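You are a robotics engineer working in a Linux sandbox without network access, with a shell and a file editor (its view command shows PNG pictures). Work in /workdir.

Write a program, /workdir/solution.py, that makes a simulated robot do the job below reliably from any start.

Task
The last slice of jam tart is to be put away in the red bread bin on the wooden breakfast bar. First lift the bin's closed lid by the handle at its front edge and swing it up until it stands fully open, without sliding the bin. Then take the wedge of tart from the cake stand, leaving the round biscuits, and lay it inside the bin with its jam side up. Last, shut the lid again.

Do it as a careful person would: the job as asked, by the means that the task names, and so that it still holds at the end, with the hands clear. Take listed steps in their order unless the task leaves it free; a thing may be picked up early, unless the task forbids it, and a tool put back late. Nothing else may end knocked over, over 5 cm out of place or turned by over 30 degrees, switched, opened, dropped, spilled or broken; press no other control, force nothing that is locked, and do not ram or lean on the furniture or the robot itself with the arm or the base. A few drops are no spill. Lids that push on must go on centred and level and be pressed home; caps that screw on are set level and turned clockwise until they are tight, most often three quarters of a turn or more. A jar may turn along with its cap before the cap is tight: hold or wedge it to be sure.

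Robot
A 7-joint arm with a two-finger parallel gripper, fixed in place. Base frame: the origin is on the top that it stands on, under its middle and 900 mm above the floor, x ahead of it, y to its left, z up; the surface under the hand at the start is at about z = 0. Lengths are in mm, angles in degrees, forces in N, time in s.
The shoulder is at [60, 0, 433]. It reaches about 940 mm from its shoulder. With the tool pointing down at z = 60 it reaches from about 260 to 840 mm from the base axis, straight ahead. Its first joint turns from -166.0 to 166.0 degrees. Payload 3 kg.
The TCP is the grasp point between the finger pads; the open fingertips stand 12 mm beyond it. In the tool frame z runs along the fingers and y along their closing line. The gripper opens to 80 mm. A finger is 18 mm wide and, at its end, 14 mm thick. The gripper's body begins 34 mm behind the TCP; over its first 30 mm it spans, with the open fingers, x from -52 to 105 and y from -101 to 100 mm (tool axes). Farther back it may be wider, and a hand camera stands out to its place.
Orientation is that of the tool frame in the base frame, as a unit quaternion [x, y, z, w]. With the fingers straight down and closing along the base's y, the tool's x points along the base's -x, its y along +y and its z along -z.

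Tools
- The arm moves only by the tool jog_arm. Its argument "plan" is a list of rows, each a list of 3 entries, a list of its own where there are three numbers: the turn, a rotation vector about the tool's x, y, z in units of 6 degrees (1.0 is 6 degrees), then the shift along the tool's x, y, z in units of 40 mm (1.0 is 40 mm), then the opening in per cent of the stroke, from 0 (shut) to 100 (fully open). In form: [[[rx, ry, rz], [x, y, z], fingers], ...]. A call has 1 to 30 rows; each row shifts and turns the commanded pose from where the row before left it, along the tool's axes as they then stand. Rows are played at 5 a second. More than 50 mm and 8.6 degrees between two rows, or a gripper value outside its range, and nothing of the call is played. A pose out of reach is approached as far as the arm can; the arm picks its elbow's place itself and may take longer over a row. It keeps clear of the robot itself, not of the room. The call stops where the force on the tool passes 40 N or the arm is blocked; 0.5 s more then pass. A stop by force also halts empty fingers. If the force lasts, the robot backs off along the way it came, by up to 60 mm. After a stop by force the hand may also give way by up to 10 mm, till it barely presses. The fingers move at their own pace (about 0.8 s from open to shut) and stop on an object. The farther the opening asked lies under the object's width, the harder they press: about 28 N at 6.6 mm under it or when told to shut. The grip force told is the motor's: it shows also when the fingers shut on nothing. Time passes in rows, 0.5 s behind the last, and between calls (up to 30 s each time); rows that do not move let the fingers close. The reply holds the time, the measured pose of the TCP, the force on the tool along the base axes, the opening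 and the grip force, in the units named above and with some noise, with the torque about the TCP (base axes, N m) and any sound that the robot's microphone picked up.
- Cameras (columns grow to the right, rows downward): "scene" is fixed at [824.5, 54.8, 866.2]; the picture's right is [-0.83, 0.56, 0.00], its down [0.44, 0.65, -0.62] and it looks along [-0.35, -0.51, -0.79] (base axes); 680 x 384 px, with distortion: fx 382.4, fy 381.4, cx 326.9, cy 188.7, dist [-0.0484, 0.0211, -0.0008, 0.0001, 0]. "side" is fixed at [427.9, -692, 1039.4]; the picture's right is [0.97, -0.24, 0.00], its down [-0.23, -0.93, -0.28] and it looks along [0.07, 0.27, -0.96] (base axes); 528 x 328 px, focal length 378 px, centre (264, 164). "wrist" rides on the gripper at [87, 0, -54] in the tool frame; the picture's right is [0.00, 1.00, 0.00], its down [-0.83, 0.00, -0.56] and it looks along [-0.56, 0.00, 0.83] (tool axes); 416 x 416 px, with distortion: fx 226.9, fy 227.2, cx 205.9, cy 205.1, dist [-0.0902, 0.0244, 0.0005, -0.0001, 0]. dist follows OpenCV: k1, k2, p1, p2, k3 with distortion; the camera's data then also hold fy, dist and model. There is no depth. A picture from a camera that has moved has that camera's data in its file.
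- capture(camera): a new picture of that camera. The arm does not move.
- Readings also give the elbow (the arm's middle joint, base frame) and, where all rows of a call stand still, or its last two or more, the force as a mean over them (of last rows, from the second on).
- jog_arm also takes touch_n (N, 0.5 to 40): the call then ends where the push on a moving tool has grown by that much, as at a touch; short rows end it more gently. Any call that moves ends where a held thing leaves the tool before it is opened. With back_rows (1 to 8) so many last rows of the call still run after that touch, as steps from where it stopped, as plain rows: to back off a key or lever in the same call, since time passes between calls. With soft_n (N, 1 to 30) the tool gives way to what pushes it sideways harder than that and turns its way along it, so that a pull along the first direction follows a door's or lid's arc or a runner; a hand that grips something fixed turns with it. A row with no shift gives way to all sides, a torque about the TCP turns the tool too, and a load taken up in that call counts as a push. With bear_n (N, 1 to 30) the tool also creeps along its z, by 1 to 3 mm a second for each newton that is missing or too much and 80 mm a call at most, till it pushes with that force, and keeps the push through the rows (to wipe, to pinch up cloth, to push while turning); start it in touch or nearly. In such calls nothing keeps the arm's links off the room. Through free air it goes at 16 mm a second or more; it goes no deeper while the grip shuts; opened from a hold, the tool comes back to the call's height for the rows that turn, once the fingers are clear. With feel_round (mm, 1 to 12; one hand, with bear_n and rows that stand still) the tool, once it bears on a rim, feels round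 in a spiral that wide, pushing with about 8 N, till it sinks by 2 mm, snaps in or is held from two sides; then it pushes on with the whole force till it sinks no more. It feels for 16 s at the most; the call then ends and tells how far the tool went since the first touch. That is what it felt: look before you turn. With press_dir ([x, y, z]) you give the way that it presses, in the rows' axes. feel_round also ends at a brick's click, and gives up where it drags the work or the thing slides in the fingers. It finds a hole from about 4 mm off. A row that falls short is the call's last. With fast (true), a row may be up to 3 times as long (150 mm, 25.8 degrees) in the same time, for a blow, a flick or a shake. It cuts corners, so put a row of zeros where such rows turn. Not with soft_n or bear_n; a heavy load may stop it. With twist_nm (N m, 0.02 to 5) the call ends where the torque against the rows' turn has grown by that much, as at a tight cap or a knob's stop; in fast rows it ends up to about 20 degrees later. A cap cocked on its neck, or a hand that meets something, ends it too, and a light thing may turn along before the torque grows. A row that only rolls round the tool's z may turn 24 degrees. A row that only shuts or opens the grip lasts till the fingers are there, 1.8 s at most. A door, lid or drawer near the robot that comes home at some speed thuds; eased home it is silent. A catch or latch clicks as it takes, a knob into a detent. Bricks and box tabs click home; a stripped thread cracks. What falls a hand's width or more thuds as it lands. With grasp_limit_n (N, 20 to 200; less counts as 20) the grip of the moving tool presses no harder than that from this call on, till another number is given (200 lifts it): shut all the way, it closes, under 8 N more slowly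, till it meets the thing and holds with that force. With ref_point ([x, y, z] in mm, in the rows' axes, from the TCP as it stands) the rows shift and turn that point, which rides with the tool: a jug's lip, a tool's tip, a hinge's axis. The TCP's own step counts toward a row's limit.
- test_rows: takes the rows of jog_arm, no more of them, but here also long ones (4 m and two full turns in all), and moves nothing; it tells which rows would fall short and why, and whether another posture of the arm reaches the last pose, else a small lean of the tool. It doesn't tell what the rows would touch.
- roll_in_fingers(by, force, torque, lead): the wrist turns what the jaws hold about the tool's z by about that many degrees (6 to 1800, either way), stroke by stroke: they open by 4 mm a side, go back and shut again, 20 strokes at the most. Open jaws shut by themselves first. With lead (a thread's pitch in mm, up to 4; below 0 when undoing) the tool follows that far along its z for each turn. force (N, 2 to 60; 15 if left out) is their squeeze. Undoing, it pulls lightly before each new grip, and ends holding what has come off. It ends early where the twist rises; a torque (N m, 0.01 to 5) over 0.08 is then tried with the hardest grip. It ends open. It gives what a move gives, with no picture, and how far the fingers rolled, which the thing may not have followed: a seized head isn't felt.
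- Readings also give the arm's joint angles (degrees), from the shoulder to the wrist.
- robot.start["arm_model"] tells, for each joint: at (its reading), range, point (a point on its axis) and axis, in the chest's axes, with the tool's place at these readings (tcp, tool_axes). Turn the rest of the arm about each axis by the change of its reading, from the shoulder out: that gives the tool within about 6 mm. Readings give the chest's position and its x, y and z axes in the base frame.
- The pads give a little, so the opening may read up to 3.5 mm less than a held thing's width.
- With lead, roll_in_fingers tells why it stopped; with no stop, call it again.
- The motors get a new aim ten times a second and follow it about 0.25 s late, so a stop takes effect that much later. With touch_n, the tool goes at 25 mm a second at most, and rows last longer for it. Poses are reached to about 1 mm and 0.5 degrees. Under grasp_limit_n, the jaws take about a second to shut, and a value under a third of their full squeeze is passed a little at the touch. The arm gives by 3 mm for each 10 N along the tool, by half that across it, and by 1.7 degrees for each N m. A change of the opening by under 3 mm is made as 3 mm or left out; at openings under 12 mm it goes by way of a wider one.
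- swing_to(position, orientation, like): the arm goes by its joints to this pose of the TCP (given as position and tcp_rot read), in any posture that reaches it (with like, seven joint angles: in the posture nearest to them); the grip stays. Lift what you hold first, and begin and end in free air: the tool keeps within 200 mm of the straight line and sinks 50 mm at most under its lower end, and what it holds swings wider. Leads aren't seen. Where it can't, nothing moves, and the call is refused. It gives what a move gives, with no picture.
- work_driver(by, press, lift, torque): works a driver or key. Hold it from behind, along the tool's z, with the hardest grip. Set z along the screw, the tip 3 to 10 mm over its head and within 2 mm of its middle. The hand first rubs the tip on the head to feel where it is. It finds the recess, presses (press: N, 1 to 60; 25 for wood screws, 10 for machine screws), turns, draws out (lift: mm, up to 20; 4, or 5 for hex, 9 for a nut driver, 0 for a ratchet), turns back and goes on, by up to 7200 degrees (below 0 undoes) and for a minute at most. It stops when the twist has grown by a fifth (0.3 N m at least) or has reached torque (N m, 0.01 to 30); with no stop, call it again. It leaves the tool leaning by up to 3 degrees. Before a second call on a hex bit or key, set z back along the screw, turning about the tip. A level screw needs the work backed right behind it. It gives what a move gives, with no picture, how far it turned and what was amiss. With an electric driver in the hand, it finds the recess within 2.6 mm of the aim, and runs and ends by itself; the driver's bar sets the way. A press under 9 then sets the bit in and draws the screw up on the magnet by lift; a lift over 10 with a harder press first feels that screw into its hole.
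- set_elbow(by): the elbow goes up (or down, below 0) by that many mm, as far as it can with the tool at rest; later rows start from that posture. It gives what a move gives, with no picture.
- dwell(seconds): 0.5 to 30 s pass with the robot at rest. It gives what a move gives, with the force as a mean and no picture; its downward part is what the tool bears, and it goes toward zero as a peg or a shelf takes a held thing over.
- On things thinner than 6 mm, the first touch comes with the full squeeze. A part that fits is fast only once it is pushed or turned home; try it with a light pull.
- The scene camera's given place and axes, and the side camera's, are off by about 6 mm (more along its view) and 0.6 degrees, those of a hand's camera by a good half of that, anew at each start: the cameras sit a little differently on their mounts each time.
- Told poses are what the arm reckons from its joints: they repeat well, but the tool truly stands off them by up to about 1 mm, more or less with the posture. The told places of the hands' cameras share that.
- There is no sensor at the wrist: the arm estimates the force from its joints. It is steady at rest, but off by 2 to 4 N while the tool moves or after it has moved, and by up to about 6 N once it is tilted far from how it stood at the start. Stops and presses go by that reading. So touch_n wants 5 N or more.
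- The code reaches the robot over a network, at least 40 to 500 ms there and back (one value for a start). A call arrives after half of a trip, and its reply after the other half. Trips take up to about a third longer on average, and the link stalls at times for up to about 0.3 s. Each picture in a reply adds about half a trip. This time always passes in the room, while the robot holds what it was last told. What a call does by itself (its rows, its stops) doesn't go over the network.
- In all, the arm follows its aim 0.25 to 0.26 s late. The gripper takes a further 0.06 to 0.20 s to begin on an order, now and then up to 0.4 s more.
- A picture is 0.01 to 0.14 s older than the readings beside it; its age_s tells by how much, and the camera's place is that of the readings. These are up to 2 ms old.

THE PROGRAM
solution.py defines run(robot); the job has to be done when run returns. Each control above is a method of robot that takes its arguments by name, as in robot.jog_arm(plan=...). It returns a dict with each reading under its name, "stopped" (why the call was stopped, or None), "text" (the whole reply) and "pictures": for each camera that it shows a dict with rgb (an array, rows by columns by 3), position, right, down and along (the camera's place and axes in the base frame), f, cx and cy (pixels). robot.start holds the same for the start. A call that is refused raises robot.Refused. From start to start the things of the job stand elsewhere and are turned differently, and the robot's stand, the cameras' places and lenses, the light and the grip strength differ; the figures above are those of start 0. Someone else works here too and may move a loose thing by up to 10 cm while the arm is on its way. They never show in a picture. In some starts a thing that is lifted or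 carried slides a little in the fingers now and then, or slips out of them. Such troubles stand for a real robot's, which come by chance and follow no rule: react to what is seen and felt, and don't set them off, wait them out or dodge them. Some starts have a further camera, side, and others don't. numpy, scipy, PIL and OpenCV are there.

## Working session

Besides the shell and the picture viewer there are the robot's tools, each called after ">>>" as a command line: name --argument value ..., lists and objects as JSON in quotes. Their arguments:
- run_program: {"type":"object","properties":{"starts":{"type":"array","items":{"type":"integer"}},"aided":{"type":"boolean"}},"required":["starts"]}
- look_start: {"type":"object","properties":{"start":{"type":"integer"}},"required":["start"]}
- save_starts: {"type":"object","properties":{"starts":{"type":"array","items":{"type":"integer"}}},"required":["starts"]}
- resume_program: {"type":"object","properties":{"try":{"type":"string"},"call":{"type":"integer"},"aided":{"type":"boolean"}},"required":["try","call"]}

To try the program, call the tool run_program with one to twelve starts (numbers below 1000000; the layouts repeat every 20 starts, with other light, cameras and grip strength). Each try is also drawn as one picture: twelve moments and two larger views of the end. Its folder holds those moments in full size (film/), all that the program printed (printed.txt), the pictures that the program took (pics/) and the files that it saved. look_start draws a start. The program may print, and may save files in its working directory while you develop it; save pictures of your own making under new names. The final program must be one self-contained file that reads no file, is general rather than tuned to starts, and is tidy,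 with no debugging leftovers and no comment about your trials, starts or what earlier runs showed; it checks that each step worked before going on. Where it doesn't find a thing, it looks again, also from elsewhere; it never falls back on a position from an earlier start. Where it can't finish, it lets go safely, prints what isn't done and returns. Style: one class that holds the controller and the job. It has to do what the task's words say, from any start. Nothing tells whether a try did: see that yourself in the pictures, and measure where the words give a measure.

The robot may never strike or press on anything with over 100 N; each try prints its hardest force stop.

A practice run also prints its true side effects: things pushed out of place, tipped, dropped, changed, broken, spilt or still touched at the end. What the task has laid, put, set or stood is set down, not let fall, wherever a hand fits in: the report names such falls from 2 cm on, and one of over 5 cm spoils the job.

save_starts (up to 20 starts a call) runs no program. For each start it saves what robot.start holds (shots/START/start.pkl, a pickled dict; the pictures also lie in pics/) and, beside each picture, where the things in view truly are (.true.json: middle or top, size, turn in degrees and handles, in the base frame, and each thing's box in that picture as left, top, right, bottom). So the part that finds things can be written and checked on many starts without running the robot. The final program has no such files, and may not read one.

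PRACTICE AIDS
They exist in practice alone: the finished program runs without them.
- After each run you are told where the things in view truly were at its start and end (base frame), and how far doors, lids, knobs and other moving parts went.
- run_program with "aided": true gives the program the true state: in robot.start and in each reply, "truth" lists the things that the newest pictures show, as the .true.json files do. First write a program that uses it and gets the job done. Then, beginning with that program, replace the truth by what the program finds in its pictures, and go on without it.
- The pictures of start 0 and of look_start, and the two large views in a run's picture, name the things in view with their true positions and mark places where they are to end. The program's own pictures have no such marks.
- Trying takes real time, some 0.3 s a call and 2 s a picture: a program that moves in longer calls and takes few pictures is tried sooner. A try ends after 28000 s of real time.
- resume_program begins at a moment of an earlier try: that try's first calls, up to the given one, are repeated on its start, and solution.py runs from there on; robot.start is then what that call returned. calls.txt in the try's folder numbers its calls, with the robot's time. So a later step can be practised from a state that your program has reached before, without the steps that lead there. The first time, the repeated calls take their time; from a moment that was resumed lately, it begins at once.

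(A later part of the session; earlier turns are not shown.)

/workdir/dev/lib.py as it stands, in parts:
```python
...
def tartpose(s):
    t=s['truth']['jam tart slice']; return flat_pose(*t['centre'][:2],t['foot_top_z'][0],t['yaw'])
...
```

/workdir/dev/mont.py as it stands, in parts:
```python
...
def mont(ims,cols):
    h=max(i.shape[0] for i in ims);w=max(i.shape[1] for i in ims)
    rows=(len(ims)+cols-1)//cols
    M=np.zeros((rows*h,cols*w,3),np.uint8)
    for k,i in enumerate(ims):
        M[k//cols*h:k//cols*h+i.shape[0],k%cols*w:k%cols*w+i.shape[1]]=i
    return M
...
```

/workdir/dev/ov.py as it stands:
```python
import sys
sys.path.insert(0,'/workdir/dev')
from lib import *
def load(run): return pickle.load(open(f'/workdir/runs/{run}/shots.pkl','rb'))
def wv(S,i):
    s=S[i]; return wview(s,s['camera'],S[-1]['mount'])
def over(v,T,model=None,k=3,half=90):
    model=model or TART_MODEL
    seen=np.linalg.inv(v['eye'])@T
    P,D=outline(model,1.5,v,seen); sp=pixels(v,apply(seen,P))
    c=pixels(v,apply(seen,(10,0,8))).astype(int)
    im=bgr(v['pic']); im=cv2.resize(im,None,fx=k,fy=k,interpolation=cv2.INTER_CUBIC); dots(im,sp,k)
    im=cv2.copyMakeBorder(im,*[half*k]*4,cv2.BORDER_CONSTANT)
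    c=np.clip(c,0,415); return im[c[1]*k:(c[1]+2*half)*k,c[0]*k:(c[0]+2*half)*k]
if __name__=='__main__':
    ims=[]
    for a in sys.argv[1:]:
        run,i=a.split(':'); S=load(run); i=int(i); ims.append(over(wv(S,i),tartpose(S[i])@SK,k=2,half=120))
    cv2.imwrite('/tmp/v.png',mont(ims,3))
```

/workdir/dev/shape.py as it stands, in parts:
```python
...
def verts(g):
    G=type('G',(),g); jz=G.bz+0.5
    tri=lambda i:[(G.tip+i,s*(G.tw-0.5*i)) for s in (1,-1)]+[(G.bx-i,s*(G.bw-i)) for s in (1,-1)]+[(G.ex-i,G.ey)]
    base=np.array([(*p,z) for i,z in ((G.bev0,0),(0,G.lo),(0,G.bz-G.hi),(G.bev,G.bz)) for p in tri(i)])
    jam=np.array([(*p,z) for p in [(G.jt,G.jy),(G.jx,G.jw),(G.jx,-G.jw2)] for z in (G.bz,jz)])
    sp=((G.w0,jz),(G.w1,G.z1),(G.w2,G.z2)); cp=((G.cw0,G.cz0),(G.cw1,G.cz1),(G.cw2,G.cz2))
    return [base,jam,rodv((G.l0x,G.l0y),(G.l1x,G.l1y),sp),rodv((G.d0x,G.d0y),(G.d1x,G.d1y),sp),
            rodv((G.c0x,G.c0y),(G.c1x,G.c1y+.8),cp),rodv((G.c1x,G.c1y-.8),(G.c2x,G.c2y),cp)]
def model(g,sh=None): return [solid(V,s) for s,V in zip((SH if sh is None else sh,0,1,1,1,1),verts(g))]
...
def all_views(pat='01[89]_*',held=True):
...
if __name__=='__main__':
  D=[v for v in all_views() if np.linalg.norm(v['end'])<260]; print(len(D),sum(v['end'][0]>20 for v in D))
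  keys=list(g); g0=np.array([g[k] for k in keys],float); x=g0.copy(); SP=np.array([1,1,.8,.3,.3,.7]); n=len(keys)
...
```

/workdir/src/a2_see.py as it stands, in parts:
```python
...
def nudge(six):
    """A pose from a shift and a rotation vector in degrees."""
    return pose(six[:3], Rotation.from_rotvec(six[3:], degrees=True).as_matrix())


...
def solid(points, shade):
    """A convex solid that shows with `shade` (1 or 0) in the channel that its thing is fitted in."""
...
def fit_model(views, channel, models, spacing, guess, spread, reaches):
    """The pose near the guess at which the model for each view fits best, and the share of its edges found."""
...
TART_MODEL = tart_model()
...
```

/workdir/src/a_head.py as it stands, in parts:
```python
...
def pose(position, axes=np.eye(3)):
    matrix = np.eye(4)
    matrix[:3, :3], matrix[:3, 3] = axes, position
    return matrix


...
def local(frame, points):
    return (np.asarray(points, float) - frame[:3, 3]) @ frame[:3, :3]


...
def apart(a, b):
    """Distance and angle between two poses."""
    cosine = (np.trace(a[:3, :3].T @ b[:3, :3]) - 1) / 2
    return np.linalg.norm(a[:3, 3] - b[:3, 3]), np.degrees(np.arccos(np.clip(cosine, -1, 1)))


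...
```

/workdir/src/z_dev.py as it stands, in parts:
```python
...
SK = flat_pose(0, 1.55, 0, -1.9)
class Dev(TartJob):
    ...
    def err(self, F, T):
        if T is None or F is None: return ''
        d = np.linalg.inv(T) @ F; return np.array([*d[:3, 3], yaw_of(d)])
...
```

View /tmp/v.png

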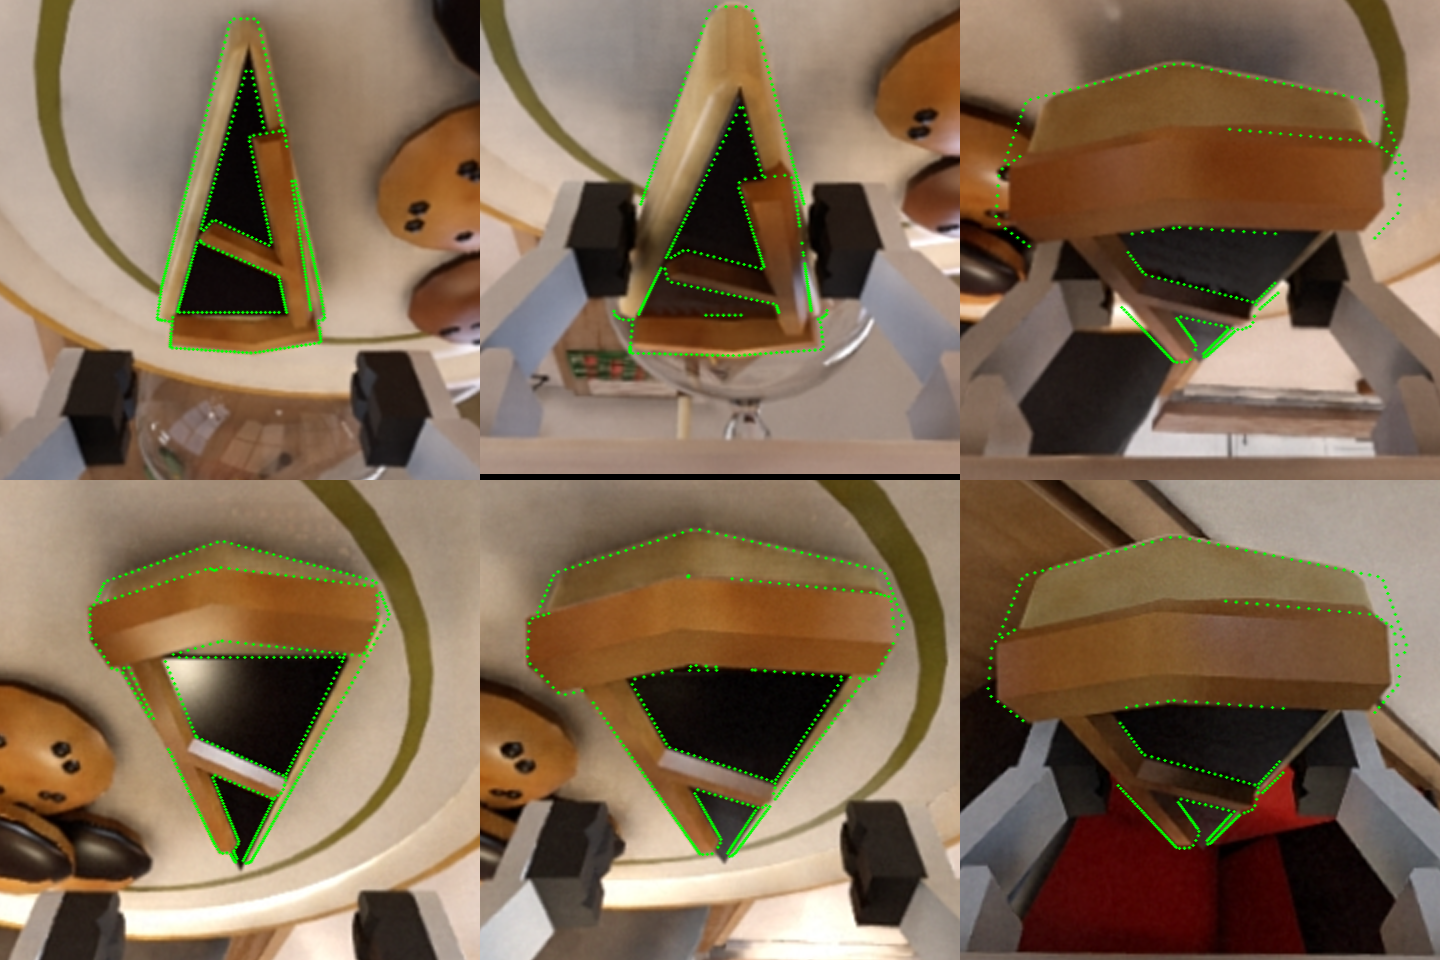

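```bash
cd /workdir && for d in 008_start0 009_start0 010_start0 011_start0 013_start71; do echo == $d; cut -c1-260 runs/$d/printed.txt | head -24; done; tail -n 3 runs/012_*/printed.txt | cut -c1-260
```

```text
== 008_start0
43.7 1 (0, 0, 0) (0, 0, 0) 43.9/2.1 [376.7, -670.1, 113.8] [-0.2, 0.6, 0.6] [(array([12.3, -0.2,  4.8]), -117.0, 0)] 
    43.6/1.2
    43.6/1.3
43.7 4 (0, 0, -4) (0, 0, 0) 43.6/1.6! [376.7, -669.9, 117.2] [0.6, 0.7, -0.4] [(array([11.2,  0.3,  6.2]), -117.0, 2)] stopped in row 1: th
    43.6/0.7
43.7 4 (0, 0, -10) (0, 0, 0) 43.2/0.1 [377.1, -670.1, 157.0] [0.9, -0.8, -1.1] [(array([ 0.1, -0. , 31. ]), -116.0, 23)] 
    43.2/0.1
43.7 6 (0, 15, 0) (0, 0, 0) 43.2/0.0 [446.5, -704.2, 157.1] [1.5, -1.0, -0.7] [(array([ -3.7, -77. ,  48.2]), -113.0, 0)] 
43.7 6 (0, -15, 0) (0, 0, 0) 43.2/0.1 [365.8, -664.2, 157.3] [1.2, 0.1, -0.2] [(array([-3.3, 13.2, 48.3]), -113.0, 0)] 
43.7 3 (0, 30, 0) (0, 0, 0) 43.2/0.0 [446.0, -704.1, 157.2] [1.0, 0.1, 0.8] [(array([ -3.5, -76.3,  48.5]), -113.0, 0)] 
43.7 3 (0, -30, 0) (0, 0, 0) 43.2/0.0 [365.6, -664.0, 157.5] [1.1, 0.6, -0.3] [(array([-3.4, 13.2, 48.5]), -113.0, 0)] 
43.7 3 (30, 0, 0) (0, 0, 0) 43.2/0.0 [405.2, -584.7, 156.9] [0.7, 0.4, -0.4] [(array([-92. ,  13.7,  47.8]), -113.0, 0)] 
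43.7 3 (-30, 0, 0) (0, 0, 0) 43.2/0.0 [366.5, -664.6, 157.8] [1.4, 0.4, -1.0] [(array([-3.3, 12.3, 48.8]), -113.0, 0)] 
43.7 8 (0, 0, 0) (0, 0, 6) 43.2/0.1 [366.3, -663.7, 157.4] [0.5, 0.5, -0.4] [(array([ 6.8, 11.6, 48.4]), -113.0, 0)] 
43.7 8 (0, 0, 0) (0, 0, -6) 43.2/0.1 [366.3, -664.1, 157.2] [1.3, 0.9, -0.4] [(array([-3.7, 12.7, 48.2]), -113.0, 0)] 
43.7 4 (0, 0, 0) (0, 5, 0) 43.2/0.1 [365.7, -664.2, 156.9] [1.3, -0.4, -1.0] [(array([-19.5,  13.1,  43.9]), -113.0, 0)] 
43.7 4 (0, 0, 0) (0, -5, 0) 43.2/0.1 [365.9, -663.8, 157.6] [1.4, -0.4, -0.2] [(array([-3.6, 12.9, 48.7]), -113.0, 0)] 
43.2/0.0
43.7 4 (0, 0, 10) (0, 0, 0) 43.2/0.1! [366.6, -666.5, 127.2] [-0.3, 0.6, 0.6] [(array([-2. , 12.3, 19.4]), -113.0, 0)] stopped in row 4: th
43.7 4 (0, 0, 3.8) (0, 0, 0) 42.5/0.1 [368.5, -668.7, 121.9] [-1.0, 5.3, 17.5] [(array([-2.7, 10.4, 17.2]), -113.0, 0)] 
52 1 (0, 0, 0) (0, 0, 0) 52.2/0.1 [368.1, -668.4, 123.1] [1.4, 0.3, -0.9] [(array([-2.8, 10.7, 17.5]), -113.0, 0)] 
52 3 (0, 0, -25) (0, 0, 0) 52.2/0.0 [366.2, -665.5, 186.0] [1.1, 0.0, -0.5] [(array([-4.6, 13.6, 80.1]), -113.0, 0)] 
== 009_start0
47.9/0.0 47.9/0.1
45 39.2/10.3 | 44.7 44.7 45.0 45.1 44.7 38.7 44.7 45.0 45.1 | 45.0/0.5 45.0/1.3
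41.8 42.1/3.4 | 41.7 41.7 41.4 41.7 41.4 41.4 41.7 41.4 41.7 | 41.8/2.7 41.8/2.9
38.6 40.0/5.1 | 39.8 39.8 39.8 39.8 39.8 39.8 39.8 39.8 39.8 | 40.0/5.2 40.0/5.2
35.4 37.1/8.5 | 36.8 36.5 36.5 36.8 36.8 36.5 36.8 36.8 36.8 | 37.1/8.6 37.1/9.0
51.8/0.1
46 46.1/0.1 46.1/0.0 | 50.0/0.0
45 41.0/15.1 45.4/1.1 | 48.6/0.1
44 44.3/1.1 43.9/1.0 | 48.2/0.1
43 42.8/2.9 42.5/2.2 | 47.5/0.1
42 42.5/2.7 42.5/1.8 | 46.4/0.0
== 010_start0
limit 20 51.8/0.0
   46 46.1/0.1 | 45.8 46.2 45.8 45.8 45.2 45.5 45.5 | 46.1/0.0
   42.8 37.4/12.0! | 42.1 42.8 42.8 42.1 42.5 | 42.8/1.3
   39.6 38.2/1.8! | 39.4 40.1 39.5 40.1 39.8 | 40.0/1.7
limit 20 51.8/0.2
   45 45.0/0.0 | 44.7 44.4 44.4 44.4 44.7 44.3 44.7 | 45.0/0.0
   41.8 41.0/1.0! | 40.6 40.6 40.6 40.6 40.6 | 41.0/1.6
   38.6 39.2/3.2 | 39.0 39.4 39.4 39.4 39.4 | 38.9/2.9
limit 20 51.8/0.1
   44 45.0/0.1 | 44.3 44.3 44.3 44.4 44.3 44.3 44.3 | 45.0/0.0
   40.8 41.0/2.8 | 40.9 40.2 40.5 40.5 40.5 | 40.7/1.7
limit 20 51.8/0.0
   43 44.6/0.1 | 44.7 44.7 44.7 44.7 44.7 44.7 44.7 | 44.6/0.1
   39.8 40.7/2.5 | 40.5 40.5 40.2 40.2 40.5 | 40.3/1.8
limit 200 52.6/0.1
   46 46.4/0.1 | 46.2 45.8 46.2 45.8 45.8 46.2 45.8 | 46.4/0.1
   42.8 42.8/0.6 | 42.8 42.5 42.5 42.4 42.4 | 42.8/1.0
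   39.6 40.0/2.9 | 39.5 39.5 39.5 39.5 39.5 | 39.6/2.3
limit 200 51.8/0.1
   45 44.6/0.0 | 44.7 44.7 44.7 44.7 44.7 44.3 44.7 | 44.6/0.0
   41.8 41.4/2.0! | 41.0 41.0 41.0 41.0 41.0 | 41.4/1.6
   38.6 38.9/9.7 | 37.2 34.5 37.9 38.7 39.3 | 38.9/2.1
limit 200 51.8/0.0
   44 43.9/0.1 | 43.9 43.6 43.5 43.6 43.9 43.9 43.9 | 43.9/0.2
== 011_start0
0 38.9/2.2 38.9/7.3 39.6/2.1 38.9/1.6
0.8 39.2/2.3!4: 39.2/1.8 39.2/1.7 39.2/1.4
1.6 40.7/1.9 40.3/1.2 40.3/1.0 40.3/1.4
2.4 41.0/1.4 41.0/1.3 40.7/0.7 40.7/0.4
0 38.5/3.5 38.2/3.0 38.2/2.9 38.2/2.9
0.8 34.2/12.6!4: 40.0/2.0 40.0/1.4 40.0/1.2
1.6 40.3/1.6 40.3/1.2 40.3/1.5 40.3/1.4
2.4 40.3/1.7!4: 40.0/1.4 40.0/1.8 40.0/1.8
0 33.8/13.9!4: 39.2/2.2 39.2/1.0 39.2/2.2
0.8 39.6/2.2 39.2/1.4 39.2/1.8 39.2/1.7
1.6 40.7/1.7 40.3/0.7 40.7/0.9 40.3/1.0
2.4 41.0/1.8 41.0/0.3 41.0/1.1 41.0/1.1
== 013_start71
42.6/0.0 [292.4, -575.0, 113.3] None ['mean force', 'fingers rolled', 'strokes']
12.8
position: [292.4, -575.0, 113.3]
tcp_rot: [0.543, 0.84, -0.001, -0.001]
ft_force: [1.4, -0.8, 0.3]
mean force: [1.27, -0.87, 0.24]
moment: [0.02, 0.19, -0.03]
finger_gap: 42.6
finger_force: 0.0
joint angles: [-35.8, 48.9, -32.5, 106.4, 41.7, 37.3, -28.1]
elbow: [263.9, -202.1, 587.9]
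chest position: [0.0, -0.2, 433.0]
chest axes: [[1.0, 0.0, 0.0], [0.0, 1.0, 0.0], [0.0, 0.0, 1.0]]
fingers rolled: -8.0
strokes: 1
42.6/0.1 [292.4, -575.0, 113.3]
42.6/0.0 [292.4, -575.0, 113.3]
42.6/0.1 [292.5, -575.0, 113.3]
==> runs/012_start11/printed.txt <==
off 6 s 5.0 W 43.6 o 38.6 [7.  0.9 8.6] tilt 0
34.3/11.1! 35.4/13.0 39.2/1.1 38.9/1.7
   38.9/1.2 [6.1 0.4 4.2] tilt 0;   38.9/1.7 [ 6.  -0.2  5.1] tilt 0;   38.9/1.4 [6.6 0.2 4.2] tilt 0;   38.9/1.4 [ 5.8 -0.1  4.8] tilt 0;38.9/0.7 [ 5.9 -0.2  4.7] tilt 0

==> runs/012_start111/printed.txt <==
off 6 s 5.0 W 43.6 o 38.6 [ 6.7 -0.6  8.9] tilt 0
37.8/2.2! 37.8/3.1 37.8/2.6 37.8/2.8
   37.8/2.3 [ 5.6 -0.4  5.1] tilt 0;   37.8/2.7 [ 6.  -0.5  5.6] tilt 0;   37.8/2.2 [ 5.3 -0.1  4.7] tilt 0;   37.8/2.7 [ 5.4 -0.4  4.7] tilt 0;37.8/2.6 [ 5.4 -0.3  5.5] tilt 0

==> runs/012_start31/printed.txt <==
off 6 s 5.0 W 43.6 o 38.6 [ 32.  -14.   14.9] tilt 0
40.1/2.8 40.1/2.9 40.1/3.1 40.1/2.7
   38.9/0.0 [31.9 -8.5 18.9] tilt 0;   38.9/0.0 [31.4 -8.5 22.3] tilt 0;   38.9/0.1 [32.  -8.6 26.7] tilt 0;   38.9/0.1 [32.  -8.8 30.6] tilt 0;38.9/0.0 [32.  -8.7 30.5] tilt 0

==> runs/012_start51/printed.txt <==
off 6 s 5.0 W 43.6 o 38.6 [5.5 0.7 4.2] tilt 0
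39.0/2.2 38.8/2.3 38.8/2.3 38.8/1.8
   38.8/1.9 [ 5.3 -0.5  3.5] tilt 0;   38.8/2.2 [ 5.4 -0.6  4.4] tilt 0;   38.8/2.5 [ 5.4 -0.4  3.5] tilt 0;   38.8/1.5 [ 5.2 -0.5  4. ] tilt 0;38.8/1.6 [ 5.2 -0.7  4.1] tilt 0

==> runs/012_start71/printed.txt <==
off 6 s 5.0 W 43.6 o 38.6 [7.1 0.3 5. ] tilt 0
32.6/15.4! 38.4/0.6 38.4/1.1 38.4/1.1
   38.4/1.3 [ 6.7 -0.6  5.8] tilt 0;   38.4/1.4 [ 6.4 -0.5  4.7] tilt 0;   38.4/1.1 [ 6.7 -0.4  5.9] tilt 0;   38.4/1.8 [ 6.6 -0.5  6.2] tilt 0;38.4/1.0 [ 6.6 -0.6  6. ] tilt 0

==> runs/012_start91/printed.txt <==
off 6 s 5.0 W 43.6 o 38.6 [ 33.7 -12.6  16.1] tilt 0
39.6/4.9 39.6/4.7 39.6/4.4 39.6/5.3
   38.4/0.4 [32.  -3.  16.6] tilt 0;   38.1/0.1 [32.5 -3.1 17.5] tilt 0;   38.1/0.1 [32.9 -2.8 18.8] tilt 0;   38.1/0.0 [32.9 -2.8 23.1] tilt 0;38.1/0.1 [33.  -2.8 23.1] tilt 0
```

```bash
cd /workdir && sed -i 's/D=\[v for v in all_views() if/D=[v for v in all_views(held=False) if/' dev/shape.py && python3 dev/shape.py 0.5 | tail -4 && python3 dev/shape.py 1 | tail -4 && cat > dev/ev.py <<'EOF'
import sys
sys.path.insert(0,'/workdir/dev')
from shape import *
D=all_views(held=False); rng=np.random.default_rng(0)
Ms={'old':TART_MODEL,'new.5':model(pickle.load(open('/workdir/dev/tart_g0.5.pkl','rb')),0.5),'new1':model(pickle.load(open('/workdir/dev/tart_g1.0.pkl','rb')),1)}
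def fit(v,M,guess,spread):
    c=max(1.0,0.7*v['lens'][0,0]/apart(v['eye'],guess)[0])
    return fit_model([v],'pastry',[M],2.5,guess,spread,c*np.array([8,5,3,2]))
for name,M in Ms.items():
    R=[]
    for v in D:
        F,sh=fit(v,M,v['T']@nudge(np.r_[rng.normal(0,2,2),0,0,0,rng.normal(0,1.5)]),(8,8,.5,.1,.1,8))
        R.append([*err(F,v['T'])[[0,1,3]],sh,np.linalg.norm(v['end']),v['end'][0],v['by']=='put_tart'])
    R=np.array(R); print(name)
    for lab,m in (('far',R[:,4]>220),('tip mid',(R[:,4]<220)&(R[:,4]>125)&(R[:,5]<0)),('tip near',(R[:,4]<=125)&(R[:,5]<0)),('crust mid',(R[:,4]<220)&(R[:,4]>125)&(R[:,5]>0)),('crust near',(R[:,4]<=125)&(R[:,5]>0))):
        m=m&(R[:,6]==0); print('  ',lab,m.sum(),R[m,:4].mean(0),R[m,:4].std(0),np.abs(R[m,:3]).max(0),R[m,3].min().round(2))
    m=R[:,6]==1; print('   in bin',R[m,:4].round(1).tolist())
EOF
python3 dev/ev.py
```

```text
0.5364234484732151 0.76 [ 0.02 -0.09  0.01 -0.   -0.02 -0.04] [0.71 0.7  0.29 0.02 0.05 0.21]
{'tip': -52.7, 'tw': 2.8, 'bx': 44.7, 'bw': 29.2, 'ex': 53.3, 'ey': 3.5, 'bz': 15.3, 'bev': 2.4, 'bev0': 0.0, 'lo': 2.5, 'hi': 2.0, 'jt': -50.4, 'jy': 1.0, 'jx': 36.1, 'jw': 20.9, 'jw2': 21.2, 'l0x': -34.9, 'l0y': 4.9, 'l1x': 39.1, 'l1y': 19.6, 'd0x': -5.1, 'd0y': -9.6, 'd1x': 10.8, 'd1y': 13.2, 'w0': 7.2, 'w1': 8.2, 'w2': 4.9, 'z1': 15.9, 'z2': 20.2, 'c0x': 45.1, 'c0y': -23.9, 'c1x': 48.9, 'c1y': 4.1, 'c2x': 41.6, 'c2y': 25.6, 'cw0': 7.3, 'cw1': 13.5, 'cw2': 7.0, 'cz0': 11.1, 'cz1': 15.9, 'cz2': 21.5}
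1 [ 0.09  0.19  0.12 -0.01 -0.05  0.03]
-1 [-0.04 -0.38 -0.11  0.01  0.01 -0.11]
0.5074381581507623 0.78 [ 0.01 -0.11 -0.02 -0.   -0.02 -0.03] [0.63 0.68 0.26 0.02 0.05 0.2 ]
{'tip': -52.6, 'tw': 2.7, 'bx': 44.5, 'bw': 29.0, 'ex': 53.1, 'ey': 3.2, 'bz': 15.3, 'bev': 2.3, 'bev0': -0.1, 'lo': 2.5, 'hi': 1.7, 'jt': -50.6, 'jy': 1.0, 'jx': 36.1, 'jw': 20.9, 'jw2': 21.1, 'l0x': -34.9, 'l0y': 4.9, 'l1x': 39.1, 'l1y': 19.5, 'd0x': -4.9, 'd0y': -9.5, 'd1x': 10.8, 'd1y': 13.1, 'w0': 7.4, 'w1': 8.1, 'w2': 4.6, 'z1': 16.1, 'z2': 20.3, 'c0x': 44.7, 'c0y': -23.7, 'c1x': 49.2, 'c1y': 3.8, 'c2x': 41.4, 'c2y': 25.5, 'cw0': 8.0, 'cw1': 13.9, 'cw2': 6.9, 'cz0': 10.0, 'cz1': 15.7, 'cz2': 21.5}
1 [ 0.09  0.16  0.08 -0.01 -0.04  0.03]
-1 [-0.07 -0.4  -0.12  0.01  0.   -0.09]
old
   far 20 [-1.14 -0.17 -0.01  0.78] [1.4  1.25 0.58 0.08] [4.47 3.82 1.38] 0.57
   tip mid 17 [ 0.15 -0.54 -0.18  0.85] [0.6  0.65 0.34 0.07] [1.17 1.69 0.66] 0.7
   tip near 7 [-0.85 -0.44 -0.22  0.77] [0.35 0.76 0.38 0.05] [1.34 1.35 0.64] 0.68
   crust mid 24 [-1.01 -0.03 -0.29  0.75] [1.38 0.72 1.54 0.15] [3.   1.73 7.42] 0.27
   crust near 6 [-0.72  0.02 -0.56  0.57] [2.45 0.77 0.4  0.12] [3.19 1.53 1.09] 0.41
   in bin [[-0.9, -0.1, -0.4, 0.7], [-0.6, -1.2, -1.4, 0.6], [-5.1, 0.9, -0.3, 0.5], [-6.8, -1.8, -1.0, 0.7], [-7.6, -2.6, -1.9, 0.5], [-9.2, -2.1, -1.1, 0.7], [-6.6, 0.3, 1.3, 0.5], [-7.2, 3.2, 0.4, 0.6], [-3.4, 1.9, -0.9, 0.7]]
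new.5
   far 20 [ 0.26  0.1  -0.11  0.78] [1.43 1.41 0.57 0.08] [2.86 4.48 1.67] 0.61
   tip mid 17 [ 0.32 -0.54 -0.39  0.82] [0.52 0.64 0.34 0.08] [1.05 1.65 0.99] 0.62
   tip near 7 [-0.18 -0.46 -0.17  0.7 ] [0.3  0.75 0.55 0.07] [0.49 1.37 1.13] 0.6
   crust mid 24 [0.16 0.22 0.02 0.8 ] [1.13 0.73 0.3  0.1 ] [1.76 2.11 0.61] 0.6
   crust near 6 [-0.68 -1.06  0.36  0.61] [0.97 2.69 0.84 0.2 ] [1.54 6.81 2.2 ] 0.17
   in bin [[-2.8, -1.7, -0.6, 0.9], [-2.5, -1.7, 0.2, 0.9], [1.4, -0.9, -0.1, 0.5], [-5.6, -1.1, -0.9, 0.9], [-7.3, -1.5, -1.2, 0.6], [-7.1, -1.5, -1.0, 0.7], [4.1, 2.1, 1.6, 0.6], [0.2, 4.2, -0.5, 0.8], [1.2, 2.1, -0.2, 0.7]]
new1
   far 20 [-0.13 -0.02 -0.32  0.81] [1.43 1.34 0.57 0.08] [3.08 3.99 2.14] 0.67
   tip mid 17 [ 0.24 -0.6  -0.37  0.84] [0.42 0.63 0.34 0.07] [0.9  1.65 0.95] 0.67
   tip near 7 [-0.25 -0.51 -0.19  0.73] [0.41 0.77 0.51 0.07] [0.86 1.4  0.94] 0.64
   crust mid 24 [0.17 0.19 0.02 0.83] [1.09 0.76 0.29 0.09] [1.69 2.21 0.63] 0.61
   crust near 6 [-0.32  0.06 -0.16  0.73] [1.11 0.8  0.26 0.06] [1.43 1.52 0.57] 0.66
   in bin [[-2.8, -1.7, -0.6, 0.9], [-3.9, -1.5, 0.3, 0.8], [-3.0, 0.3, -0.3, 0.6], [-5.6, -1.2, -1.0, 0.8], [-5.3, -1.7, -2.1, 0.6], [-7.5, -1.6, -1.0, 0.7], [4.2, 2.2, 1.8, 0.6], [0.2, 3.7, -2.1, 0.8], [0.8, 2.0, -0.6, 0.7]]
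```

```bash
cd /workdir && cat > dev/ev2.py <<'EOF'
import sys
sys.path.insert(0,'/workdir/dev')
from shape import *
D=all_views(held=False)
M=model(pickle.load(open('/workdir/dev/tart_g1.0.pkl','rb')),1)
def fit(v,M,guess,spread):
    c=max(1.0,0.7*v['lens'][0,0]/apart(v['eye'],guess)[0])
    return fit_model([v],'pastry',[M],2.5,guess,spread,c*np.array([8,5,3,2]))
last=None
for v in D:
    if v['by']!='reach_tart': continue
    F,sh=fit(v,M,v['T'],(8,8,.5,.1,.1,8)); F2,sh2=fit(v,M,v['T'],(8,8,3,.1,.1,8))
    if v['name'][0]!=last: print('\n',v['name'][0],'crust' if v['end'][0]>0 else 'tip',end=' '); last=v['name'][0]
    print(f"{v['name'][1]}:",err(F,v['T'])[[0,1]].round(1),err(F2,v['T'])[[0,2]].round(1),end=' | ')
EOF
python3 dev/ev2.py
```

```text
 8_12 tip 8: [ 0.8 -0.1] [ 1.1 -0.7] | 9: [ 0.6 -0.2] [ 0.9 -0.5] | 10: [ 0.4 -0.1] [ 0.7 -0.7] | 
 8_8 tip 8: [-0.9  0.3] [-0.3 -1.6] | 9: [-0.5  0.2] [ 0.6 -1.3] | 10: [-0.9  0.8] [-0.6 -0.8] | 
 9_0 tip 8: [-0.1  0.2] [ 0.3 -0.6] | 9: [0.5 0. ] [0.4 0.1] | 10: [0.3 0.2] [0.2 0.3] | 
 9_1 tip 8: [ 0.3 -1.5] [ 1.3 -2. ] | 9: [ 0.2 -1.3] [ 1.4 -1.5] | 10: [-0.5 -1.4] [-0.2 -0.6] | 16: [ 0.2 -1.7] [ 1.5 -2.3] | 17: [ 0.6 -1.4] [ 2.1 -1.9] | 18: [-0.3 -1.3] [-0.1 -0.7] | 
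 9_10 tip 8: [ 0.3 -0.5] [ 0.5 -0.5] | 9: [-0.  -0.4] [ 0.1 -0.4] | 10: [-0.5 -0.7] [-0.5 -0.1] | 
 9_2 crust 8: [ 0.7 -0.3] [0.7 0.2] | 9: [ 0.8 -0.5] [0.8 0.5] | 10: [ 1.1 -0.7] [1.1 0.5] | 13: [ 1.5 -0.3] [1.5 0.3] | 14: [ 1.4 -0.1] [1.4 0.5] | 15: [ 1.7 -0.6] [1.7 0.7] | 18: [1.5 0.4] [1.5 0.7] | 19: [ 1.3 -0.2] [1.3 0.1] | 21: [ 0.6 -0.4] [ 1.  -0.7] | 22: [ 0.3 -0.9] [ 0.4 -0.1] | 23: [ 0.1 -0.4] [-0.1  0.3] | 26: [ 0.7 -1. ] [ 1.2 -0.7] | 27: [ 0.4 -1.2] [0.4 0. ] | 28: [-0.3 -1.1] [-0.3  0.1] | 
 9_3 crust 8: [-0.3  0.9] [-0.5 -0.3] | 9: [-0.9  0.4] [-1.4 -1.2] | 11: [-0.4  0.9] [-0.6 -0.4] | 12: [-0.5  0.4] [-0.5 -0. ] | 13: [-0.4  0.6] [-0.4  0.4] | 
 9_4 crust 8: [-0.9 -0.4] [-0.9  0. ] | 9: [-1.2 -0.5] [-1.2 -0.1] | 10: [-1.2 -0.4] [-1.2 -0.5] | 
 9_5 crust 8: [-1.2  1. ] [-1.1  0.6] | 9: [-1.1  0.5] [-1.   0.3] | 11: [-1.4  0.7] [-1.3  0.1] | 12: [-1.1  0.4] [-1.1  0.1] | 13: [-1.4 -0.1] [-1.4  0.1] | 
 9_7 crust 8: [-0.4 -0.5] [-0.5 -0. ] | 9: [-0.7 -0.8] [-0.7  0.2] | 10: [-1.2 -1. ] [-1.4 -0.6] | 
 9_9 crust 8: [ 1.3 -0. ] [1.4 0.4] | 9: [ 1.3 -0.1] [ 1.3 -0.3] | 10: [ 1.  -0.3] [1. 0.] | 25: [0.3 2.2] [2.7 4.4] | 26: [1.3 1.8] [2. 3.] | 27: [1.4 1.5] [1.6 2. ] | 
```

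```bash
cd /workdir && cat > dev/ev3.py <<'EOF'
import sys
sys.path.insert(0,'/workdir/dev')
from shape import *
G=pickle.load(open('/workdir/dev/tart_g1.0.pkl','rb'))
def scaled(sy,sz=1,sx=1): return [solid(V*(sx,sy,sz),s) for s,V in zip((1,0,1,1,1,1),verts(G))]
def fit(v,M,guess,spread,re=(8,5,3,2)):
    c=max(1.0,0.7*v['lens'][0,0]/apart(v['eye'],guess)[0])
    return fit_model([v],'pastry',[M],2.5,guess,spread,c*np.array(re))
if __name__=='__main__':
  Ms={s:scaled(s) for s in (1,.97,.94,.91,.88)}
  for v in all_views():
    if v['by']!='see_held': continue
    out=[(fit(v,M,v['T'],(3,2,3,1,3,2),(4,3,2,1)),s) for s,M in Ms.items()]
    (F,sh),s=max(out,key=lambda o:o[0][1]); d=np.linalg.inv(v['T'])@F
    print(v['name'],'c' if v['end'][0]>0 else 't',v['s']['gap'],v['s']['squeeze'],np.array([o[0][1] for o in out]),d[:3,3].round(1),Rotation.from_matrix(d[:3,:3]).as_rotvec(degrees=True).round(1),local(v['T'],v['tool'][:3,3]).round(1))
EOF
python3 dev/ev3.py
```

```text
('8_12', 11) t 38.3 1.0 [0.55 0.55 0.59 0.59 0.54] [-0.8 -0.1 -0.5] [0.7 0.2 0.7] [-1.1 -0.4 14.3]
('8_12', 12) t 38.3 0.9 [0.45 0.52 0.53 0.47 0.47] [-2.8  0.3  0.3] [-0.6  0.6  0.1] [-1.4  0.2 14.3]
('8_12', 13) t 38.3 1.2 [0.58 0.58 0.57 0.58 0.59] [-8.3 -0.3  2.7] [-0.2  1.  -0.6] [-1.7 -0.1 14.5]
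('8_12', 14) t 38.3 1.7 [0.64 0.67 0.7  0.68 0.63] [-2.1 -0.4  1. ] [ 0.2 -0.3 -0.8] [-0.6 -0.4 14.8]
('8_8', 11) t 38.5 1.2 [0.54 0.55 0.61 0.61 0.58] [-2.   0.2 -0.9] [ 0.5 -1.7 -0.4] [ 0.5  0.2 15.1]
('8_8', 12) t 38.5 1.7 [0.57 0.58 0.61 0.56 0.52] [-0.1 -1.1 -0.1] [-0.7 -1.9  0.6] [ 0.8 -0.7 16. ]
('8_8', 13) t 38.5 1.4 [0.62 0.62 0.62 0.61 0.58] [-0.9 -0.3 -0.1] [ 0.1 -0.9 -0.1] [ 1.6 -0.5 15.7]
('8_8', 14) t 38.5 1.4 [0.7  0.69 0.77 0.73 0.6 ] [-1.1 -0.7 -0.1] [ 0.  -1.   0.6] [ 1.8 -0.7 15.7]
('9_0', 11) t 39.2 0.3 [0.57 0.59 0.64 0.6  0.54] [-0.8  0.3  1.1] [ 1.3 -0.6  0. ] [ 0.3  0.1 15.8]
('9_0', 12) t 39.2 0.8 [0.39 0.43 0.44 0.48 0.46] [-2.5 -0.6  0.9] [-0.3  0.5 -0.5] [ 0.9  0.1 15.6]
('9_0', 13) t 39.2 0.8 [0.6  0.56 0.55 0.49 0.49] [-0.8 -0.1  1.9] [ 0.6 -0.   0.7] [ 0.3 -0.7 16.3]
('9_0', 14) t 39.2 1.7 [0.65 0.69 0.69 0.66 0.56] [-3.6  0.3  2. ] [ 0.7 -0.3  0.2] [ 0.4 -0.1 16. ]
('9_1', 12) t 37.8 0.1 [0. 0. 0. 0. 0.] [0. 0. 0.] [0. 0. 0.] [-324.6  -63.7   44.4]
('9_1', 19) t 37.6 1.1 [0.51 0.51 0.5  0.47 0.47] [ 1.  -0.3 -1.1] [-0.1 -1.5  1. ] [-1.7 -0.6 15.1]
('9_1', 20) t 37.6 1.1 [0.33 0.39 0.43 0.39 0.41] [ 2.5 -1.1 -1.6] [-1.1 -2.1 -0.9] [-1.7 -0.2 15.3]
('9_1', 21) t 37.6 1.4 [0.62 0.63 0.62 0.66 0.61] [-5.  -0.2  1.4] [ 0.1 -0.6  0.5] [-1.7 -0.4 16. ]
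('9_1', 22) t 37.6 1.6 [0.63 0.6  0.66 0.66 0.62] [-3.2  0.1 -0.1] [ 0.2 -1.   0.5] [-2.1 -0.2 15.5]
('9_10', 11) t 38.6 0.8 [0.43 0.4  0.44 0.43 0.42] [-3.7 -0.1  1.3] [ 1.2  1.3 -0.5] [-2.6  0.1 15.6]
('9_10', 12) t 38.6 1.1 [0.4  0.42 0.44 0.4  0.36] [ 0.6 -1.1  0.4] [-0.5  0.3 -0.4] [-2.  -0.3 15.8]
('9_10', 13) t 38.6 0.5 [0.39 0.44 0.46 0.49 0.42] [-8.6  0.1  4.4] [0.6 1.8 0.1] [-1.8  0.4 15.5]
('9_10', 14) t 38.3 0.1 [0.51 0.48 0.45 0.4  0.4 ] [-6.2 -1.   3.2] [-0.2  0.2 -0.9] [-4.1 -0.5 33.1]
('9_2', 11) c 37.9 0.0 [0.67 0.61 0.62 0.45 0.38] [ 1.1 -0.5  0.4] [ 0.2 -0.6  0. ] [-6.4  0.9 40.9]
('9_2', 16) c 36.7 0.1 [0.61 0.59 0.62 0.61 0.41] [1.7 0.1 4. ] [ 0.  -4.1 -0.7] [-7.8  1.1 37.2]
('9_2', 29) t 36.6 2.1 [0.44 0.48 0.56 0.55 0.6 ] [-4.  -0.6  0.8] [ 1.6  0.8 -0.4] [-2.5 -0.6 15.8]
('9_2', 30) t 36.6 1.7 [0.43 0.46 0.47 0.49 0.51] [-2.6 -0.3  0.2] [ 0.6  0.9 -0.1] [-1.8 -0.2 15.4]
('9_2', 31) t 36.6 2.2 [0.52 0.53 0.51 0.52 0.55] [-6.1  0.   2.8] [-0.1  0.9 -0.3] [-1.7 -0.2 16. ]
('9_2', 32) t 36.6 1.8 [0.65 0.63 0.66 0.73 0.73] [-6.3 -0.4  1.9] [ 0.   0.  -0.5] [-1.8 -0.4 15.2]
('9_3', 14) c 38.1 0.0 [0.53 0.56 0.48 0.44 0.42] [1.  0.1 0.8] [-0.4 -1.4  0.5] [-1.1  0.3 35.9]
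('9_4', 11) c 38.9 0.8 [0.34 0.4  0.38 0.42 0.36] [1.3 0.4 1. ] [ 0.3 -0.1  0.2] [ 1.6  0.4 14.9]
('9_4', 12) c 38.9 1.0 [0.33 0.37 0.4  0.36 0.34] [ 0.4 -0.2  0.8] [ 0.4 -0.5 -0.9] [ 1.6 -0.2 15.4]
('9_4', 13) c 38.9 1.4 [0.41 0.41 0.46 0.45 0.35] [0.5 0.1 0.1] [ 0.1 -0.8  0.3] [ 1.6  0.2 14.8]
('9_4', 14) c 38.9 0.7 [0.43 0.46 0.39 0.47 0.5 ] [ 2.5 -0.3  2.1] [ 0.4 -0.5  0. ] [ 1.4  0.4 15.7]
('9_5', 14) c 37.7 0.1 [0.52 0.52 0.57 0.5  0.49] [ 1.4 -0.3  1.4] [ 0.2 -1.1 -0.1] [ 1.2  2.4 35.7]
('9_7', 11) c 37.8 0.1 [0.5  0.49 0.46 0.47 0.37] [ 0.  -1.  -0.5] [-0.5 -0.5  0.1] [-0.6 -0.4 36.6]
('9_9', 11) c 39.4 1.0 [0.39 0.41 0.43 0.41 0.41] [ 1.5 -1.1  0.8] [ 0.2 -0.9 -0.1] [ 3.2 -0.9 16. ]
('9_9', 12) c 39.4 0.9 [0.41 0.37 0.4  0.43 0.43] [3.2 0.1 1.6] [ 0.3 -1.   0.2] [ 4.4  0.4 16.6]
('9_9', 13) c 39.4 0.8 [0.5  0.45 0.35 0.52 0.39] [0.4 1.7 2. ] [-0.4 -0.3  0.2] [ 2.2  2.5 17.1]
('9_9', 14) c 39.4 1.0 [0.48 0.47 0.38 0.44 0.57] [1.  1.3 2.3] [-0.1 -1.1 -0.3] [ 1.3  2.1 16.9]
('9_9', 28) c 38.4 0.9 [0.48 0.46 0.46 0.49 0.56] [1.9 0.8 1.3] [ 0.2 -0.6  0.1] [-0.2  1.7 14.8]
('9_9', 29) c 38.4 0.9 [0.46 0.42 0.44 0.49 0.52] [2.  0.2 1.4] [ 0.2 -0.6 -0.3] [-0.2  1.  14.9]
('9_9', 30) c 38.4 0.4 [0.5  0.48 0.43 0.49 0.47] [-0.1  0.4 -0.2] [ 0.7  0.  -0.3] [ 0.2  1.3 15.2]
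('9_9', 31) c 38.4 0.5 [0.47 0.5  0.46 0.49 0.5 ] [0.6 0.5 0.4] [-1.  -0.1  0.6] [ 0.2  1.3 15.3]
```

```bash
cd /workdir && cat > dev/ev4.py <<'EOF'
import sys
sys.path.insert(0,'/workdir/dev')
from ev3 import *
M=scaled(.93); ims=[]
for a in sys.argv[1:]:
    run,i=a.split(':'); S=load('01'+run.replace('_','_start')); i=int(i); v=wv(S,i)
    T=tartpose(S[i])@SK; im=over(v,T,M,k=2,half=100); ims.append(im)
    p=np.clip(v['pastry']*400,0,255).astype(np.uint8); v2=dict(v,pic=dict(v['pic'],rgb=np.dstack([p]*3),dist=[0]*5)); ims.append(over(v2,T@pose((0,0,0)),[M[1]],k=2,half=100))
cv2.imwrite('/tmp/v.png',mont(ims,4))
EOF
python3 dev/ev4.py 9_1:11 9_1:20 9_2:24 9_10:13 9_4:12 8_12:13
```

```text
(no output)
```

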